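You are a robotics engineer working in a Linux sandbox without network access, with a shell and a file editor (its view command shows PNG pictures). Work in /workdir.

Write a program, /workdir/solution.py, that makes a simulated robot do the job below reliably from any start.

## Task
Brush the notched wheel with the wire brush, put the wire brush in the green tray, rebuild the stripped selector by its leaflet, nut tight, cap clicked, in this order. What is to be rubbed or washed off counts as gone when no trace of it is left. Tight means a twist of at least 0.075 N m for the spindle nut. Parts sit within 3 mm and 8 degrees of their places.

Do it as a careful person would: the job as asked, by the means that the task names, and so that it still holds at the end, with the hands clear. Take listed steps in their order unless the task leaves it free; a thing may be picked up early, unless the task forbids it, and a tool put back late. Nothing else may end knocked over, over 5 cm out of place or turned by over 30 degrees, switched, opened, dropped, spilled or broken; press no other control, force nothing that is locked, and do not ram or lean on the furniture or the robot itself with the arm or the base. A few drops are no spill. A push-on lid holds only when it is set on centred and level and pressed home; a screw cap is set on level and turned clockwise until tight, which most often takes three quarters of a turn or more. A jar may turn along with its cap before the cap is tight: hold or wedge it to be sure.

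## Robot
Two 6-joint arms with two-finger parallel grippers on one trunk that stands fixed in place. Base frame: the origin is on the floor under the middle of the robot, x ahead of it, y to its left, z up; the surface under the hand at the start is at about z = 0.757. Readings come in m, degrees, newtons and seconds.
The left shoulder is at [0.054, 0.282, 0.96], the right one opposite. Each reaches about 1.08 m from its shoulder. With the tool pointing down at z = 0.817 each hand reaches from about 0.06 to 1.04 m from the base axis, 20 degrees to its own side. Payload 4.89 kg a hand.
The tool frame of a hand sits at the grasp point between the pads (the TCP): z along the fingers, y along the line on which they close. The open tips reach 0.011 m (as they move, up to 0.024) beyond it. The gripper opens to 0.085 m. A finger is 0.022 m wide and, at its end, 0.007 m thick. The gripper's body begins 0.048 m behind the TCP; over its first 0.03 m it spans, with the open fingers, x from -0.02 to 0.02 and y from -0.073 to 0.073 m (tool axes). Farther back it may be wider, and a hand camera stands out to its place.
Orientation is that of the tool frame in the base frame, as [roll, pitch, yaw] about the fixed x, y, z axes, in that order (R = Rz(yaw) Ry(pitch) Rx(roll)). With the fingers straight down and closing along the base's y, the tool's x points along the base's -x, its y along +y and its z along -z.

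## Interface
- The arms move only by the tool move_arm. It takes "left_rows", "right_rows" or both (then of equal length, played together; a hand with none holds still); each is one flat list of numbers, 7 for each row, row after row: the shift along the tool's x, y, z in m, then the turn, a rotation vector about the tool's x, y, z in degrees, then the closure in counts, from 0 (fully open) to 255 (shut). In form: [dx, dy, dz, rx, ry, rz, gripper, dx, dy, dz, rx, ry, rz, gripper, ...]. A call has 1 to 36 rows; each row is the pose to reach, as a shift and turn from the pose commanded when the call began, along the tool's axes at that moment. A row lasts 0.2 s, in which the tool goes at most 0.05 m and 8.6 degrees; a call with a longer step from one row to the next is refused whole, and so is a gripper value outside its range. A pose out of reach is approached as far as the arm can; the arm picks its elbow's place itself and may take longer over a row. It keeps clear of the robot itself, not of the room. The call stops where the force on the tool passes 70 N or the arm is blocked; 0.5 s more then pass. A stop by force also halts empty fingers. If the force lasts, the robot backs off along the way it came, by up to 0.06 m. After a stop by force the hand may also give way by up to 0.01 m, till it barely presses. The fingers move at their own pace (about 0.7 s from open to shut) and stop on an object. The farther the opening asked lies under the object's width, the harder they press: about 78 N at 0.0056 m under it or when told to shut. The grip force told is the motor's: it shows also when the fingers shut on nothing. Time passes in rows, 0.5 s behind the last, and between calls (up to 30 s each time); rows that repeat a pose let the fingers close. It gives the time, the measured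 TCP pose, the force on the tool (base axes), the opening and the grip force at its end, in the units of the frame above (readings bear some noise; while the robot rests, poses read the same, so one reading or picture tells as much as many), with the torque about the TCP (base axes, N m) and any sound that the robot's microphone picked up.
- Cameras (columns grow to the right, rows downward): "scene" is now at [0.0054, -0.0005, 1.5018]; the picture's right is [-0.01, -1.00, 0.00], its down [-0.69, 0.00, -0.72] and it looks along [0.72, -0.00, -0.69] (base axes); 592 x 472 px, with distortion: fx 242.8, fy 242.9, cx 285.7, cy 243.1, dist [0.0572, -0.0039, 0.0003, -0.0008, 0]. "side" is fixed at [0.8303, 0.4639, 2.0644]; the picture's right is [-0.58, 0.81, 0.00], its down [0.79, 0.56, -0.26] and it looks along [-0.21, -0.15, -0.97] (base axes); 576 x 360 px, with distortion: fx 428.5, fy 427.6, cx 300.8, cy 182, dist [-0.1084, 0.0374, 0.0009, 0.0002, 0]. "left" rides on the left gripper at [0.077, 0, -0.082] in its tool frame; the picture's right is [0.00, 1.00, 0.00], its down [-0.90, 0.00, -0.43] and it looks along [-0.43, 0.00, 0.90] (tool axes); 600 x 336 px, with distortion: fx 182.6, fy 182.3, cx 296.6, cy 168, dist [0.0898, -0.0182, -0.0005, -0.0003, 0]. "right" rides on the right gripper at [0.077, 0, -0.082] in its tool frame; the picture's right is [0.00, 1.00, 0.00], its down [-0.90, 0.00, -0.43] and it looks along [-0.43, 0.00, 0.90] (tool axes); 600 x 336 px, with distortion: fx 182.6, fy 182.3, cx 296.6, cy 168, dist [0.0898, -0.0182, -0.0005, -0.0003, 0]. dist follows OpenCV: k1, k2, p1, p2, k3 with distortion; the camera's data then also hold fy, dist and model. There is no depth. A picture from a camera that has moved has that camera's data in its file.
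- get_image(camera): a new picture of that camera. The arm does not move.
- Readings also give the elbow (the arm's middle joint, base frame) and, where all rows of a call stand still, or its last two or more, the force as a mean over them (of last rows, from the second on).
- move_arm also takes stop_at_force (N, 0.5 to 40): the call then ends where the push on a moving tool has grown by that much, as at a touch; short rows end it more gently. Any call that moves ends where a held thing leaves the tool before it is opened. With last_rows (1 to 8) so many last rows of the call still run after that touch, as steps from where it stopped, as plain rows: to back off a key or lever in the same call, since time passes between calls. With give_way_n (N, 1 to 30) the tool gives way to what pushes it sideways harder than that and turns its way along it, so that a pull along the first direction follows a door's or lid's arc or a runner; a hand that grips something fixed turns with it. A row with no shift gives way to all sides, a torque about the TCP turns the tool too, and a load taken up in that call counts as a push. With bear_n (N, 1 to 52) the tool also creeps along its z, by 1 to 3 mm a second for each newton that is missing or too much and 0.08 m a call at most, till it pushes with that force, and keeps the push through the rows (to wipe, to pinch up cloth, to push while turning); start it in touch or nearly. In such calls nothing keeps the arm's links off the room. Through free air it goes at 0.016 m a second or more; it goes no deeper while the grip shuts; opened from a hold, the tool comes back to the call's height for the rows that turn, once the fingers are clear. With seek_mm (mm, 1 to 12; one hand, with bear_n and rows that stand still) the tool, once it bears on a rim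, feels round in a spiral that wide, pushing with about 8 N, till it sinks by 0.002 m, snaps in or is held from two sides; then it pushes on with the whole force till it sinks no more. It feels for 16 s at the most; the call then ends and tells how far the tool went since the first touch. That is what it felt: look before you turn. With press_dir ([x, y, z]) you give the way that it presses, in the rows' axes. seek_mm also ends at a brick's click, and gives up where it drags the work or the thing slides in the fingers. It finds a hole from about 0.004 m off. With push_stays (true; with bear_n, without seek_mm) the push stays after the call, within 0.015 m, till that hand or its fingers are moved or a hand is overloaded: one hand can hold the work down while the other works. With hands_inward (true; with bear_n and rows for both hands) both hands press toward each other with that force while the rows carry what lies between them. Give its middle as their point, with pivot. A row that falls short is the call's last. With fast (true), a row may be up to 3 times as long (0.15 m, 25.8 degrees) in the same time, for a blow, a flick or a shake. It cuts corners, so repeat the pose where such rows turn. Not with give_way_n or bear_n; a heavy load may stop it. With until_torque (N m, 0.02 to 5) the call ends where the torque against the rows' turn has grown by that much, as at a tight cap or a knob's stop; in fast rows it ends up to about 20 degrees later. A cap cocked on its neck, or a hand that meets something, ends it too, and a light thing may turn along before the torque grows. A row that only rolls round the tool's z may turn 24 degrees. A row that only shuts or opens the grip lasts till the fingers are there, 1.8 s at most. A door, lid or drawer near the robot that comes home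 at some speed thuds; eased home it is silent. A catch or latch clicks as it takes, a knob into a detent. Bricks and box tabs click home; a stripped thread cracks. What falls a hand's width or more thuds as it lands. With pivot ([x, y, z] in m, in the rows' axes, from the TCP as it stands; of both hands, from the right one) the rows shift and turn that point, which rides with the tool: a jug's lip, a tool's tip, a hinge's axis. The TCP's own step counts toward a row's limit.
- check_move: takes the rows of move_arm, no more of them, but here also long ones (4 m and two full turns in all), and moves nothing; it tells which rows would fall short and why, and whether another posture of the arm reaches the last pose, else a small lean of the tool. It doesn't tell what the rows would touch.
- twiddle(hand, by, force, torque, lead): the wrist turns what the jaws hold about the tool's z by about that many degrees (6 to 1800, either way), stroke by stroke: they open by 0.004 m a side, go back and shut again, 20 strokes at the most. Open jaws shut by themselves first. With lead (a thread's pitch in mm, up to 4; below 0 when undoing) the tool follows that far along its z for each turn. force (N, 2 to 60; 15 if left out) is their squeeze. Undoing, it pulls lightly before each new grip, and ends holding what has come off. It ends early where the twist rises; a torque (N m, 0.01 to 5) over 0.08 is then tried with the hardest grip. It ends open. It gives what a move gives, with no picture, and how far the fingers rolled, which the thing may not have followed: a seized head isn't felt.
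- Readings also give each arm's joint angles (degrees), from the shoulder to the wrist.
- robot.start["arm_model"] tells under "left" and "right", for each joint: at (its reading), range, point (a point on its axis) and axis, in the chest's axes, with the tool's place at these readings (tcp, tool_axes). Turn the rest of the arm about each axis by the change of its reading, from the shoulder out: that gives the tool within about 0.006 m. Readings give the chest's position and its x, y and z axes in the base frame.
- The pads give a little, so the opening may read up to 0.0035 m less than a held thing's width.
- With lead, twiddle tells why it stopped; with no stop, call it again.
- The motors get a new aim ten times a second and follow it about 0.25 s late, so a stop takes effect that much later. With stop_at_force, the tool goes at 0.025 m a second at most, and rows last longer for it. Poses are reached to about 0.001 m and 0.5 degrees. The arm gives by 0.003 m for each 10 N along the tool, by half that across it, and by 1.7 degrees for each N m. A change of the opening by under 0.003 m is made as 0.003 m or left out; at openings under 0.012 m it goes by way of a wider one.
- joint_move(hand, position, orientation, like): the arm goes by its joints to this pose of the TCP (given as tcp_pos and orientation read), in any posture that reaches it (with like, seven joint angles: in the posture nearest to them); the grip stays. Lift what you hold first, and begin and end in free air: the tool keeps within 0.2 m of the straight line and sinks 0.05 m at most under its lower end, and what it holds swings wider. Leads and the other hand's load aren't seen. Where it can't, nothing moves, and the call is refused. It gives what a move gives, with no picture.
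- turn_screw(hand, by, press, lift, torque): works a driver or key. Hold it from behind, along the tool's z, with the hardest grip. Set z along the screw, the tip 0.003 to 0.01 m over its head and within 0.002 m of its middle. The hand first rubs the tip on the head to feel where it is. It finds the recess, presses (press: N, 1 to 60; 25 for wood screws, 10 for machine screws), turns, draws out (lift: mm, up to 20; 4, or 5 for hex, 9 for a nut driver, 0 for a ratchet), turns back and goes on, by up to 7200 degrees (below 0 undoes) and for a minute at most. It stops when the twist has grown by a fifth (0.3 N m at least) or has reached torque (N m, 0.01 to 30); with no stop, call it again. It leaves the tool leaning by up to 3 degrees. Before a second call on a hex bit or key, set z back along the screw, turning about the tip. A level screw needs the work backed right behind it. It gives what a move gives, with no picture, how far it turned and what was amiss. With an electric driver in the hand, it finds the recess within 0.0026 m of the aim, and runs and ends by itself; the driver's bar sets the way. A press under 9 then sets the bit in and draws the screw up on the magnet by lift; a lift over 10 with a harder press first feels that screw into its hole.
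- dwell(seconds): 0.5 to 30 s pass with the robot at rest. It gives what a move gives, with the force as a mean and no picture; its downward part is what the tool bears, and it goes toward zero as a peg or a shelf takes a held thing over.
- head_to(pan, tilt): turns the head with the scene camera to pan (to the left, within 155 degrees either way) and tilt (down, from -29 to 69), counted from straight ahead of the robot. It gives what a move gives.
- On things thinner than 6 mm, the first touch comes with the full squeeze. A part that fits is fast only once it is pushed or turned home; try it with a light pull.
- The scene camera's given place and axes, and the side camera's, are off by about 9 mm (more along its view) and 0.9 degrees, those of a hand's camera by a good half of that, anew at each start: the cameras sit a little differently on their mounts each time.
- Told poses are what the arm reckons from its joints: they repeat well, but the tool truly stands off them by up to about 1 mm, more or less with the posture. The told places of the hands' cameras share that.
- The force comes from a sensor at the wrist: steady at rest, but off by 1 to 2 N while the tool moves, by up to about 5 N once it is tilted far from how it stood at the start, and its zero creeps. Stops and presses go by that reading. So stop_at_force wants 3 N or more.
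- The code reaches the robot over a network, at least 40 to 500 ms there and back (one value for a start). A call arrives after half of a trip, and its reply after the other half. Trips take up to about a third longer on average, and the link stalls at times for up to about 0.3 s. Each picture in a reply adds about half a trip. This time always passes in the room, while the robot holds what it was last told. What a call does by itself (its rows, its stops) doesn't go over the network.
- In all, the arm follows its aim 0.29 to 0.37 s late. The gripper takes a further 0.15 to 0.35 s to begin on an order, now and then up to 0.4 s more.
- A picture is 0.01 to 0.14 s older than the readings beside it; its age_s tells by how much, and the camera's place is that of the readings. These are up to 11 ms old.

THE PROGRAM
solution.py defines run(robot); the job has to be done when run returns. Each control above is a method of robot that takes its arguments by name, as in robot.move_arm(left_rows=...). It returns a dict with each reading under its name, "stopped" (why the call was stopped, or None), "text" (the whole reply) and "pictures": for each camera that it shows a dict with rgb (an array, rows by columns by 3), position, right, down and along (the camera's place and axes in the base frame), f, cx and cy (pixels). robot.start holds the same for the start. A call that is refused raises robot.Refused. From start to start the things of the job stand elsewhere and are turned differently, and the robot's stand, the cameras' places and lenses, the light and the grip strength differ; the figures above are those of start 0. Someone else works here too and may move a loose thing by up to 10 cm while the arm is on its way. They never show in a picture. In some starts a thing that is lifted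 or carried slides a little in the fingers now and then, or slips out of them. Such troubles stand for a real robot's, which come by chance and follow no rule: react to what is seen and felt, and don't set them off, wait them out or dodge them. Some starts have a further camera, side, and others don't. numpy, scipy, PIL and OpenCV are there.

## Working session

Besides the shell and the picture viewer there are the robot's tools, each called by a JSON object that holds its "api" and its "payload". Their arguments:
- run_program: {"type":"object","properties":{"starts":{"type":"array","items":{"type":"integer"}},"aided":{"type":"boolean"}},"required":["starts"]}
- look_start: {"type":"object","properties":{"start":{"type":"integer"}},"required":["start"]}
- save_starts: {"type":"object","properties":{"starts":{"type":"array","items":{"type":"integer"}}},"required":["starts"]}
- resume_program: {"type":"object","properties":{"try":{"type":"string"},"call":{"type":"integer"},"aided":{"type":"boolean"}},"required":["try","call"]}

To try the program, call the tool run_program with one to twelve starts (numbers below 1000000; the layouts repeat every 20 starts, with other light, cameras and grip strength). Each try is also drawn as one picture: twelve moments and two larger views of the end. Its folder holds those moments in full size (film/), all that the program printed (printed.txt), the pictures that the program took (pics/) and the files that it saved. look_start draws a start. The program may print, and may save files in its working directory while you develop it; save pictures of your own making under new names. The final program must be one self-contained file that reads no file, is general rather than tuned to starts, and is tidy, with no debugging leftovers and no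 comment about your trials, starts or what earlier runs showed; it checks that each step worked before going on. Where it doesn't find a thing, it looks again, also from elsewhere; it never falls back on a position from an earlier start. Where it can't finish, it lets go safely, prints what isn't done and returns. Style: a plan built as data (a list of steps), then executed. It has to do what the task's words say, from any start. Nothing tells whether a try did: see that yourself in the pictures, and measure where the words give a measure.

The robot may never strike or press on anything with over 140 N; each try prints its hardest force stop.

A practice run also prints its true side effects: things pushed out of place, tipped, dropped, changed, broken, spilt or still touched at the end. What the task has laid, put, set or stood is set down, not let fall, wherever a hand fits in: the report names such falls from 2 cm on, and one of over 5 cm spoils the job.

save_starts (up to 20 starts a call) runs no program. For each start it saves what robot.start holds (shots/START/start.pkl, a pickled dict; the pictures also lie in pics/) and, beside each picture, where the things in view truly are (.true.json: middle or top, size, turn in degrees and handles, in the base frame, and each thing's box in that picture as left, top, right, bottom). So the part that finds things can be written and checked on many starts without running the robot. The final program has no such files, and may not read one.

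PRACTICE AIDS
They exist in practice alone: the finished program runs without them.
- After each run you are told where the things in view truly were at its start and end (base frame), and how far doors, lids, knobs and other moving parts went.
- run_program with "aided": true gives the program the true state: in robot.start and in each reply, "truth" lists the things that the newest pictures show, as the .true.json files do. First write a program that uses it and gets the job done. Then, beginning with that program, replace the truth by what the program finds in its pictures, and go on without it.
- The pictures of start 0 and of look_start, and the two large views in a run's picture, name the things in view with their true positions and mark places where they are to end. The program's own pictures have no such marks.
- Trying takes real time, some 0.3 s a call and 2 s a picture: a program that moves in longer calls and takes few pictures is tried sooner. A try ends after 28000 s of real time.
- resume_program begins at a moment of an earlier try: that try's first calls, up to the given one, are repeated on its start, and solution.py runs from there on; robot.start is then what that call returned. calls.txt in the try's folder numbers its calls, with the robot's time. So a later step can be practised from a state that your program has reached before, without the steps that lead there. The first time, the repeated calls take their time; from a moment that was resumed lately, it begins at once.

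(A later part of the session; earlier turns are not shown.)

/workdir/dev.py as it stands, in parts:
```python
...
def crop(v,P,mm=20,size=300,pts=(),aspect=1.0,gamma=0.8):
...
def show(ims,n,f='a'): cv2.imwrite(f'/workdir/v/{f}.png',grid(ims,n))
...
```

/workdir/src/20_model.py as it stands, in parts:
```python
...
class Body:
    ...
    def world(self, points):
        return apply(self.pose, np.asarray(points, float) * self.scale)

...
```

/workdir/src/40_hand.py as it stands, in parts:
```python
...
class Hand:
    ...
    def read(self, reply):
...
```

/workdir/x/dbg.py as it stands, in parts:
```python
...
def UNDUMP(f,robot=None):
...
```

```bash
cd /workdir; n=$(grep 'STEP 11' runs/027_start16/log.txt | cut -d'|' -f1 | tr -d '['); ./lg 027_start16 $n | grep -v 'confirm\|search\|^[0-9]* gap'; grep STATE runs/027_start16/log.txt | tail -1; cat > t.py <<'E'
exec(open('dev.py').read())
d=UNDUMP('runs/027_start16/final.p');shop=d['shop']
show([crop(v,shop.housing.world((0,-5,60)),85,380) for v in d['views']],4)
E
python3 t.py
```

```text
 File "solution.py", line 2332, in g
 try: after(r,*a,**k)
 ~~~~~^^^^^^^^^^
TypeError: <lambda>() got an unexpected keyword argument 'known'

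 File "solution.py", line 2332, in g
 try: after(r,*a,**k)
 ~~~~~^^^^^^^^^^
TypeError: <lambda>() got an unexpected keyword argument 'known'

 File "solution.py", line 2332, in g
 try: after(r,*a,**k)
 ~~~~~^^^^^^^^^^
TypeError: <lambda>() got an unexpected keyword argument 'known'

 File "solution.py", line 2332, in g
 try: after(r,*a,**k)
 ~~~~~^^^^^^^^^^
TypeError: <lambda>() got an unexpected keyword argument 'known'

 File "solution.py", line 2332, in g
 try: after(r,*a,**k)
 ~~~~~^^^^^^^^^^
TypeError: <lambda>() got an unexpected keyword argument 'known'

 File "solution.py", line 2332, in g
 try: after(r,*a,**k)
 ~~~~~^^^^^^^^^^
TypeError: <lambda>() got an unexpected keyword argument 'known'

 File "solution.py", line 2332, in g
 try: after(r,*a,**k)
 ~~~~~^^^^^^^^^^
TypeError: <lambda>() got an unexpected keyword argument 'known'

 File "solution.py", line 2332, in g
 try: after(r,*a,**k)
 ~~~~~^^^^^^^^^^
TypeError: <lambda>() got an unexpected keyword argument 'known'

 File "solution.py", line 2332, in g
 try: after(r,*a,**k)
 ~~~~~^^^^^^^^^^
TypeError: <lambda>() got an unexpected keyword argument 'known'

 File "solution.py", line 2332, in g
 try: after(r,*a,**k)
 ~~~~~^^^^^^^^^^
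TypeError: <lambda>() got an unexpected keyword argument 'known'

 File "solution.py", line 2332, in g
 try: after(r,*a,**k)
 ~~~~~^^^^^^^^^^
TypeError: <lambda>() got an unexpected keyword argument 'known'

 File "solution.py", line 2332, in g
 try: after(r,*a,**k)
 ~~~~~^^^^^^^^^^
TypeError: <lambda>() got an unexpected keyword argument 'known'

 File "solution.py", line 2332, in g
 try: after(r,*a,**k)
 ~~~~~^^^^^^^^^^
TypeError: <lambda>() got an unexpected keyword argument 'known'

 File "solution.py", line 2332, in g
 try: after(r,*a,**k)
 ~~~~~^^^^^^^^^^
TypeError: <lambda>() got an unexpected keyword argument 'known'

 File "solution.py", line 2332, in g
 try: after(r,*a,**k)
 ~~~~~^^^^^^^^^^
TypeError: <lambda>() got an unexpected keyword argument 'known'

 File "solution.py", line 2332, in g
 try: after(r,*a,**k)
 ~~~~~^^^^^^^^^^
TypeError: <lambda>() got an unexpected keyword argument 'known'

 File "solution.py", line 2332, in g
 try: after(r,*a,**k)
 ~~~~~^^^^^^^^^^
TypeError: <lambda>() got an unexpected keyword argument 'known'

 File "solution.py", line 2332, in g
 try: after(r,*a,**k)
 ~~~~~^^^^^^^^^^
TypeError: <lambda>() got an unexpected keyword argument 'known'

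 File "solution.py", line 2332, in g
 try: after(r,*a,**k)
 ~~~~~^^^^^^^^^^
TypeError: <lambda>() got an unexpected keyword argument 'known'

 File "solution.py", line 2332, in g
 try: after(r,*a,**k)
 ~~~~~^^^^^^^^^^
TypeError: <lambda>() got an unexpected keyword argument 'known'

 File "solution.py", line 2332, in g
 try: after(r,*a,**k)
 ~~~~~^^^^^^^^^^
TypeError: <lambda>() got an unexpected keyword argument 'known'

 File "solution.py", line 2332, in g
 try: after(r,*a,**k)
 ~~~~~^^^^^^^^^^
TypeError: <lambda>() got an unexpected keyword argument 'known'

 File "solution.py", line 2332, in g
 try: after(r,*a,**k)
 ~~~~~^^^^^^^^^^
TypeError: <lambda>() got an unexpected keyword argument 'known'

 File "solution.py", line 2332, in g
 try: after(r,*a,**k)
 ~~~~~^^^^^^^^^^
TypeError: <lambda>() got an unexpected keyword argument 'known'

 File "solution.py", line 2332, in g
 try: after(r,*a,**k)
 ~~~~~^^^^^^^^^^
TypeError: <lambda>() got an unexpected keyword argument 'known'

 File "solution.py", line 2332, in g
 try: after(r,*a,**k)
 ~~~~~^^^^^^^^^^
TypeError: <lambda>() got an unexpected keyword argument 'known'

 File "solution.py", line 2332, in g
 try: after(r,*a,**k)
 ~~~~~^^^^^^^^^^
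TypeError: <lambda>() got an unexpected keyword argument 'known'

 File "solution.py", line 2332, in g
 try: after(r,*a,**k)
 ~~~~~^^^^^^^^^^
TypeError: <lambda>() got an unexpected keyword argument 'known'

 File "solution.py", line 2332, in g
 try: after(r,*a,**k)
 ~~~~~^^^^^^^^^^
TypeError: <lambda>() got an unexpected keyword argument 'known'

 File "solution.py", line 2332, in g
 try: after(r,*a,**k)
 ~~~~~^^^^^^^^^^
TypeError: <lambda>() got an unexpected keyword argument 'known'

 File "solution.py", line 2332, in g
 try: after(r,*a,**k)
 ~~~~~^^^^^^^^^^
TypeError: <lambda>() got an unexpected keyword argument 'known'

 File "solution.py", line 2332, in g
 try: after(r,*a,**k)
 ~~~~~^^^^^^^^^^
TypeError: <lambda>() got an unexpected keyword argument 'known'

 File "solution.py", line 2332, in g
 try: after(r,*a,**k)
 ~~~~~^^^^^^^^^^
TypeError: <lambda>() got an unexpected keyword argument 'known'

 File "solution.py", line 2332, in g
 try: after(r,*a,**k)
 ~~~~~^^^^^^^^^^
TypeError: <lambda>() got an unexpected keyword argument 'known'

 File "solution.py", line 2332, in g
 try: after(r,*a,**k)
 ~~~~~^^^^^^^^^^
TypeError: <lambda>() got an unexpected keyword argument 'known'

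 File "solution.py", line 2332, in g
 try: after(r,*a,**k)
 ~~~~~^^^^^^^^^^
TypeError: <lambda>() got an unexpected keyword argument 'known'

 File "solution.py", line 2332, in g
 try: after(r,*a,**k)
 ~~~~~^^^^^^^^^^
TypeError: <lambda>() got an unexpected keyword argument 'known'

 File "solution.py", line 2332, in g
 try: after(r,*a,**k)
 ~~~~~^^^^^^^^^^
TypeError: <lambda>() got an unexpected keyword argument 'known'

 File "solution.py", line 2332, in g
 try: after(r,*a,**k)
 ~~~~~^^^^^^^^^^
TypeError: <lambda>() got an unexpected keyword argument 'known'

 File "solution.py", line 2332, in g
 try: after(r,*a,**k)
 ~~~~~^^^^^^^^^^
TypeError: <lambda>() got an unexpected keyword argument 'known'

562 STEP 11 put on the detent lever
571 logfail rate Traceback (most recent call last):
 File "solution.py", line 2332, in g
 try: after(r,*a,**k)
 ~~~~~^^^^^^^^^^
TypeError: <lambda>() got an unexpected keyword argument 'known'

571 plan_move to lever L1.36 [108.7 -229.3 -3.1] y-36 t18 tool tilt 2
571 pick left w 9 ah 0 open 17 cost 34 tilt 4
580 touch [118.2 -225.4 -7.5] y-36 gap 8.8 F [-1.1 -0.5 0.5] Tz 0.02
591 logfail rate Traceback (most recent call last):
 File "solution.py", line 2332, in g
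 try: after(r,*a,**k)
 ~~~~~^^^^^^^^^^
TypeError: <lambda>() got an unexpected keyword argument 'known'

591 logfail rate Traceback (most recent call last):
 File "solution.py", line 2332, in g
 try: after(r,*a,**k)
 ~~~~~^^^^^^^^^^
TypeError: <lambda>() got an unexpected keyword argument 'known'

591 logfail rate Traceback (most recent call last):
 File "solution.py", line 2332, in g
 try: after(r,*a,**k)
 ~~~~~^^^^^^^^^^
TypeError: <lambda>() got an unexpected keyword argument 'known'

591 logfail rate Traceback (most recent call last):
 File "solution.py", line 2332, in g
 try: after(r,*a,**k)
 ~~~~~^^^^^^^^^^
TypeError: <lambda>() got an unexpected keyword argument 'known'

591 pick left w 14 ah 2 open 22 cost 37 tilt 1
612 touch [-43.8 26.9 74.5] y-9 gap 13.6 F [-1.8 -0.2 1.1] Tz 0.04
624 SEAT lever L0.85 [-1.1 0.3 -0.4] [2. 3. -3.] [-3.4 -10.5]
625 STEP 12 click on the cap
634 logfail rate Traceback (most recent call last):
 File "solution.py", line 2332, in g
 try: after(r,*a,**k)
 ~~~~~^^^^^^^^^^
TypeError: <lambda>() got an unexpected keyword argument 'known'

634 pick left w 13.9 ah 0.0 open 22 cost 35 tilt 0
654 touch [-43.9 26.6 85.7] y90 gap 13.6 F [-1.7 0. 0.7] Tz 0.0
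655 > move_arm heard: snap
655 bear [-43.8 26.7 84.3] y90 gap 13.6 F [-3.2 0.8 12.1] Tz 0.01
656 bear [-43.7 26.8 84.3] y90 gap 13.6 F [-3.1 0.6 11.6] Tz 0.0
666 SEAT cap L1.29 [0.2 -0.5 -0.8] [-2. 1. 0.] [-3.7 -6.8]
667 STEP 13 put on the brass shoe
676 logfail rate Traceback (most recent call last):
 File "solution.py", line 2332, in g
 try: after(r,*a,**k)
 ~~~~~^^^^^^^^^^
TypeError: <lambda>() got an unexpected keyword argument 'known'

676 plan_move to shoe L1.40 [108.4 -229.5 -3.9] y150 t0 tool tilt 60
676 pick left w 12 ah 7.5 open 20 cost 21 tilt 30
685 touch [111.5 -235.4 -9.1] y150 gap 11.6 F [-2. -0.1 1.7] Tz 0.22
696 logfail rate Traceback (most recent call last):
 File "solution.py", line 2332, in g
 try: after(r,*a,**k)
 ~~~~~^^^^^^^^^^
TypeError: <lambda>() got an unexpected keyword argument 'known'

696 pick left w 18 ah 5 open 26 cost 32 tilt 0
707 true-held [0.8 -0.4 1.6] tilt 25 dyaw -180 SLID
716 touch [-2. -47.8 34.9] y-2 gap 17.7 F [-1.1 -0.8 0.8] Tz 0.01
717 touch [-0.4 -48.3 35.1] y-2 gap 17.7 F [-0.3 -0.3 0.3] Tz 0.0
729 SEAT shoe L1.54 [-0.8 -0.4 -0.1] [0. 1. -3.] [-0.8 -7.7]
730 STEP 14 plug in the back cable adjuster
739 logfail rate Traceback (most recent call last):
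 File "solution.py", line 2332, in g
 try: after(r,*a,**k)
 ~~~~~^^^^^^^^^^
TypeError: <lambda>() got an unexpected keyword argument 'known'

739 pick right w 12.7 ah 6.5 open 20 cost 49 tilt 0
760 touch [67.5 31.8 69.5] y-0 gap 12.4 F [-1.1 1.7 -0.4] Tz -0.11
761 > move_arm the right tool went since the first touch: [0.0032, 0.007, -0.0007] | stopped in row 3 (right hand): it sank and bears again, or is hel
761 bear [55.1 35.9 69.3] y-1 gap 12.4 F [-1.2 0.2 0. ] Tz -0.14
779 logfail rate Traceback (most recent call last):
 File "solution.py", line 2332, in g
 try: after(r,*a,**k)
 ~~~~~^^^^^^^^^^
TypeError: <lambda>() got an unexpected keyword argument 'known'

779 logfail rate Traceback (most recent call last):
 File "solution.py", line 2332, in g
 try: after(r,*a,**k)
 ~~~~~^^^^^^^^^^
TypeError: <lambda>() got an unexpected keyword argument 'known'

779 logfail rate Traceback (most recent call last):
 File "solution.py", line 2332, in g
 try: after(r,*a,**k)
 ~~~~~^^^^^^^^^^
TypeError: <lambda>() got an unexpected keyword argument 'known'

787 housing moved [-5.64 1.73] 2.79
787 SEAT adjuster L1.90 [0.7 -0.4 -1.2] [-15. 2. -1.] [-2.2 -8.1]
788 STEP 15 plug in the front cable adjuster
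797 logfail rate Traceback (most recent call last):
 File "solution.py", line 2332, in g
 try: after(r,*a,**k)
 ~~~~~^^^^^^^^^^
TypeError: <lambda>() got an unexpected keyword argument 'known'

797 logfail rate Traceback (most recent call last):
 File "solution.py", line 2332, in g
 try: after(r,*a,**k)
 ~~~~~^^^^^^^^^^
TypeError: <lambda>() got an unexpected keyword argument 'known'

797 logfail rate Traceback (most recent call last):
 File "solution.py", line 2332, in g
 try: after(r,*a,**k)
 ~~~~~^^^^^^^^^^
TypeError: <lambda>() got an unexpected keyword argument 'known'

797 logfail rate Traceback (most recent call last):
 File "solution.py", line 2332, in g
 try: after(r,*a,**k)
 ~~~~~^^^^^^^^^^
TypeError: <lambda>() got an unexpected keyword argument 'known'

818 logfail rate Traceback (most recent call last):
 File "solution.py", line 2332, in g
 try: after(r,*a,**k)
 ~~~~~^^^^^^^^^^
TypeError: <lambda>() got an unexpected keyword argument 'known'

818 logfail rate Traceback (most recent call last):
 File "solution.py", line 2332, in g
 try: after(r,*a,**k)
 ~~~~~^^^^^^^^^^
TypeError: <lambda>() got an unexpected keyword argument 'known'

818 logfail rate Traceback (most recent call last):
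 File "solution.py", line 2332, in g
 try: after(r,*a,**k)
 ~~~~~^^^^^^^^^^
TypeError: <lambda>() got an unexpected keyword argument 'known'

826 logfail rate Traceback (most recent call last):
 File "solution.py", line 2332, in g
 try: after(r,*a,**k)
 ~~~~~^^^^^^^^^^
TypeError: <lambda>() got an unexpected keyword argument 'known'

826 pick right w 12.7 ah 6.5 open 20 cost 49 tilt 0
846 touch [62.1 9.8 70. ] y-0 gap 12.4 F [-1.1 1.1 0.3] Tz -0.16
858 SEAT adjuster L1.42 [0.6 -0.3 -1.4] [-12. 1. -2.] [-3.1 -8.4]
858 ALL DONE
869 END 530 MB []
[858|1621|c232]  STATE  h-91 whee 0,1,75 y-8 t0 | arm -1,-21,35 y-2 t0 | spin 0,1,57 y-6 t0 | spri -45,27,69 y-66 t0 | leve -45,15,75 y-5 t4 | shoe -1,-48,39 y178 t0 | adju 63,31,70 y89 t94 | adju 62,10,70 y89 t94 | nut 0,1,88 y34 t0 | cap -45,26,89 y148 t0
```

View /workdir/v/a.png

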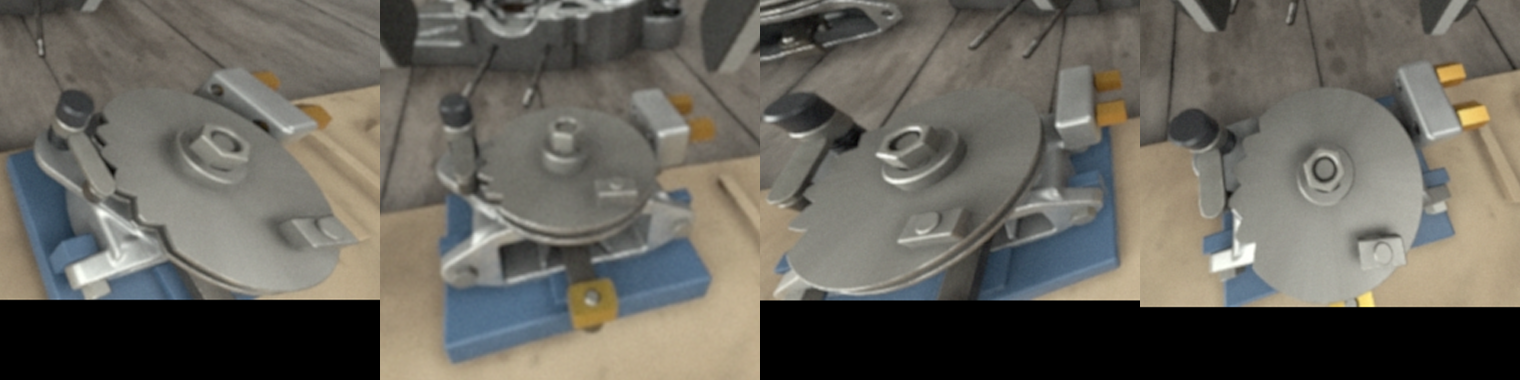

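```bash
cd /workdir && ls && cat lg && cat x/trace.py && cat build.sh
```

```text
__pycache__
build.sh
cfg.json
cov.py
dev.py
ed.py
ev.py
fake.py
fits.p
geo.py
leaf.py
lg
lib0.py
mont.py
pics
runs
seat.py
sh.py
shapefit.py
shots
solution.py
src
start0
t.py
t2.py
tab.py
tune.py
v
vs.py
x
#!/bin/sh
# lg RUN [from [to]] : compact log
grep -v 'stopped in row [0-9]* ([a-z]* hand): TOUCH$\|  hold \[0. 0. 0.\]\| housing moved \[ *-\?0\.[0-9]* *-\?0\.\|twiddle fingers rolled: 720' runs/$1/log.txt | awk -F'[[|]' -v a=${2:-0} -v b=${3:-99999} '$2+0>=a && $2+0<=b || !/^\[/' | sed 's/  */ /g; s/\[ /[/g; s/^\[\([0-9]*\)|[0-9]*|c[0-9]*\]/\1/; s/ was [a-z]* L.*//; s/move_arm stopped in//' | grep -v "${X:-^[0-9]* rate \|STATE\|true-held.* $}" | cut -c1-${W:-150}
import json,glob
def _wrap(name,after):
    f=globals()[name]
    def g(*a,**k):
        r=f(*a,**k)
        try: after(r,*a,**k)
        except Exception: LOG('logfail',name,traceback.format_exc()[-300:])
        return r
    globals()[name]=g
def HF(p): return inv(DBG['shop'].housing.pose)@p
def D(b):
    if b is None: return 'None'
    p=HF(b.pose); return '%s L%.2f %s y%.0f t%.0f'%(b.model.name.split()[-1],b.likeness,apply(inv(DBG['shop'].housing.pose),b.middle).round(1),heading(p[:3,0]),angle(p[:3,2],Z))
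def firsts(r):
    o={}
    for b in r: o.setdefault((b.model,round(angle(b.pose[:3,2],Z)/90)),b)
    return ' | '.join([D(r[0])]+['%s %.2f t%d'%(b.model.name.split()[-1],b.likeness,k[1]*90) for k,b in list(o.items())[1:3]]) if r else 'none'
_wrap('search',lambda r,*a:LOG(' search',firsts(r)))
_wrap('search_along',lambda r,*a:LOG(' along',D(r)))
_wrap('confirm',lambda r,shop,b:LOG(' confirm',D(r),'was',D(b)))
_wrap('plan_move',lambda r,*a:r and LOG(' plan_move to',D(r[0].body.at(r[1])),'tool tilt %.0f'%angle(r[0].tool_at(r[1])[:3,2],-Z)))
_wrap('pass_over',lambda r,*a:LOG(' passed to',r.name,r.gap,r.force))
_pick=pick
def pick(shop,body,hold):
    g=hold.grip;LOG(' pick',hold.hand.name,'w',g.width,'ah',g.ahead,'open %.0f cost %.0f tilt %.0f'%(hold.opening,hold.cost,angle(hold.tool[:3,2],-Z)))
    DBG['rate']=1
    try: _pick(shop,body,hold)
    finally: DBG['rate']=0
    LOG('  gap %.1f of %.1f'%(hold.hand.gap,g.width*body.scale))
_wrap('rate',lambda r,b,*a:DBG.get('rate') and LOG('  rate %.2f'%r,apply(inv(DBG['shop'].housing.pose),b.middle).round(1)))
_ch=check_hold
def check_hold(hand,*a):
    p=hand.load.pose;r=_ch(hand,*a);LOG('  hold',(hand.load.pose-p)[:3,3],rotvec(hand.load.pose@inv(p)));DUMP('h%04d'%DBG['n'],hand.load.at(p));return r
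_ss=sight_selector
def sight_selector(shop,*a,**k):
    p=shop.housing.pose;DBG['rate']=1
    try: r=_ss(shop,*a,**k)
    finally: DBG['rate']=0
    d=inv(p)@shop.housing.pose;LOG(' housing moved',d[:2,3],'%.2f'%rotvec(d)[2]);DUMP('v%04d'%DBG['n'],dict(shop=shop,views=r));return r
def _meth(n):
    f=getattr(Hand,n)
    def g(h,*a,**k):
        r=f(h,*a,**k)
        if h.load: p=HF(h.held.pose);LOG('  ',n,(p[:3,3]/h.load.scale).round(1),'y%.0f'%heading(p[:3,0]),'gap %.1f'%h.gap,'F',h.force,'Tz',h.torque[2])
        return r
    setattr(Hand,n,g)
for _n in('touch','bear','twiddle'):_meth(_n)
_print=print
def print(*a,**k):
    _print(*a,**k)
    if 'file' not in k: LOG('!!',*a)
def run(robot):
    cfg=json.load(open('/workdir/cfg.json'));spy=Spy(robot);first=0
    try:
        if robot.start['clock']>5:
            for f in sorted(glob.glob('/workdir/runs/%s/c*.p'%cfg.get('from','*')))[::-1]:
                _,first,n,clock=os.path.basename(f)[:-2].split('_');first=int(first)+('/026_' in f and int(first)>2)
                if abs(float(clock)-robot.start['clock'])<cfg.get('slack',3):
                    shop=UNDUMP(f,spy)
                    if all(length(h.pose[:3,3]-np.array(robot.start[h.name+'_tcp_pos'])*1000)<3 for h in shop.hands): break
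            else: LOG('no checkpoint',robot.start['clock']);return
            shop.fitted=[b if b.pose[2,3]>500 else b.at(shop.housing.pose@b.pose) for b in shop.fitted]
            c=shop.board.local(shop.clutter);shop.clutter=shop.clutter[((np.abs(c[:,0]-10)>350)|(c[:,1]>100))&(KDTree(shop.clutter).query_ball_point(shop.clutter,15,return_length=True)>9)]
            DBG['n']=int(n);LOG('resumed',f)
            for h in shop.hands: h.read(robot.start)
        else: shop=Workshop(spy)
        DBG['shop']=shop
        if 'experiment' in globals(): return experiment(shop)
        for i,step in list(enumerate(PLAN))[first:cfg.get('last',99)]:
            if i: shop.left.read(spy.dwell(seconds=0.5));DUMP('c_%d_%d_%.1f'%(i,DBG['n'],DBG['clock']),shop)
            LOG('STEP',i,step.title);DBG['cap']=DBG['n']+cfg.get('cap',250)*(1.6 if i in(1,2) else 1)
            if i in cfg.get('skip',[]): continue
            if not carry_out(shop,step): LOG('FAILED');break
        else: LOG('ALL DONE')
        shop.left.read(spy.dwell(seconds=0.5));DUMP('c_%d_%d_%.1f'%(i+1,DBG['n'],DBG['clock']),shop)
        if cfg.get('last',99)>20:
            if shop.fitted: DUMP('final',dict(shop=shop,views=shop.inspect(shop.housing.world(corners((-40, 40), (-30, 30), [62])))))
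            carry_out(shop,Step('withdraw',withdraw))
        LOG('END',resource.getrusage(0).ru_maxrss>>10,'MB',[p.name for p in missing_parts(shop)])
    except Exception: LOG('CRASH',traceback.format_exc())

_lk2=Hand.look
def _look3(h):
    v=_lk2(h)
    if h.load and v.truth:
        ts=[t for t in v.truth if 'size' in t and 'centre' in t and t['name'].split()[-1]==h.load.model.name.split()[-1]]
        if ts:
            t=min(ts,key=lambda t:length(np.array(t['centre'])*1000-h.held.middle));d=(np.array(t['centre'])*1000-h.held.middle)@h.pose[:3,:3]
            k=id(h.load);old=DBG.get('slide',(0,0))
            if old[0]!=k or length(old[1]-d)>1.6:
                DBG['slide']=k,d;LOG('   true-held',d.round(1),'tilt',t['tilt'],'dyaw %.0f'%wrap(t['yaw']-heading(h.held.pose[:3,0])),'SLID' if old[0]==k else '')
    return v
Hand.look=_look3
def STATE(tag=''):
    T=[t for t in DBG.get('truth') or [] if 'size' in t and 'centre' in t];h=[t for t in T if t['name']=='selector housing']
    if not h: return
    h=h[0];s=DBG['shop'].scale;F=shift(*np.array(h['centre'][:2])*1000,h['foot_top_z'][0]*1000)@turn(Z,h['yaw'])@shift(0,-1.5,0);o=[]
    for t in T:
        c=apply(inv(F),np.array(t['centre'])*1000)/s
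        if length(c[:2])<85 and c[2]>22 and t is not h: o.append('%s %d,%d,%d y%d t%d'%(t['name'].split()[-1][:4],*c.round(),wrap(t['yaw']-h['yaw']),t['tilt']))
    LOG(' STATE',tag,'h%d'%h['yaw'],' | '.join(o))
_wrap('dirty_notches',lambda r,h:(LOG(' dirty',r),DUMP('d%04d'%DBG['n'],h.load)))
_wrap('search',lambda r,parts,scale,ground,views,relief:DUMP('s%04d'%DBG['n'],dict(shop=DBG['shop'],parts=list(parts),ground=ground,views=views)))
_wrap('sight_selector',lambda r,*a,**k:STATE())

_wrap('colour_share',lambda r,b,v:DBG.update(seen=b))
def _cs(r,shop,body,views):
    seen=DBG['seen'];d=inv(body.pose)@seen.pose
    LOG(' SEAT',body.model.name.split()[-1],'L%.2f'%seen.likeness,(body.local(seen.middle)-body.model.middle).round(1),rotvec(d).round(),np.round([twist(shop,b) for b in shop.fitted if b.model in (ARM,WHEEL)],1))
_wrap('sits',_cs)

_go=Hand.go
def _go2(h,*g,**k):
    try: return _go(h,*g,**k)
    except Trouble:
        if not h.lost_load: LOG('  GO miss',(h.pose-g[-1])[:3,3],rotvec(inv(g[-1])@h.pose),'at',h.pose[:3,3],h.reply[h.name+'_joint angles'],h.force)
        raise
Hand.go=_go2
_wrap('find_lumps',lambda r,views,relief,grid,prisms,least:least<.05 and not getattr(views[0],'dumped',0) and not setattr(views[0],'dumped',1) and DUMP('l%04d'%DBG['n'],dict(shop=DBG['shop'],views=views,corners=grid[[0,0,-1],[0,-1,0]])))
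#!/bin/sh
cat src/*.py $@ > solution.py; python3 -m py_compile solution.py
```

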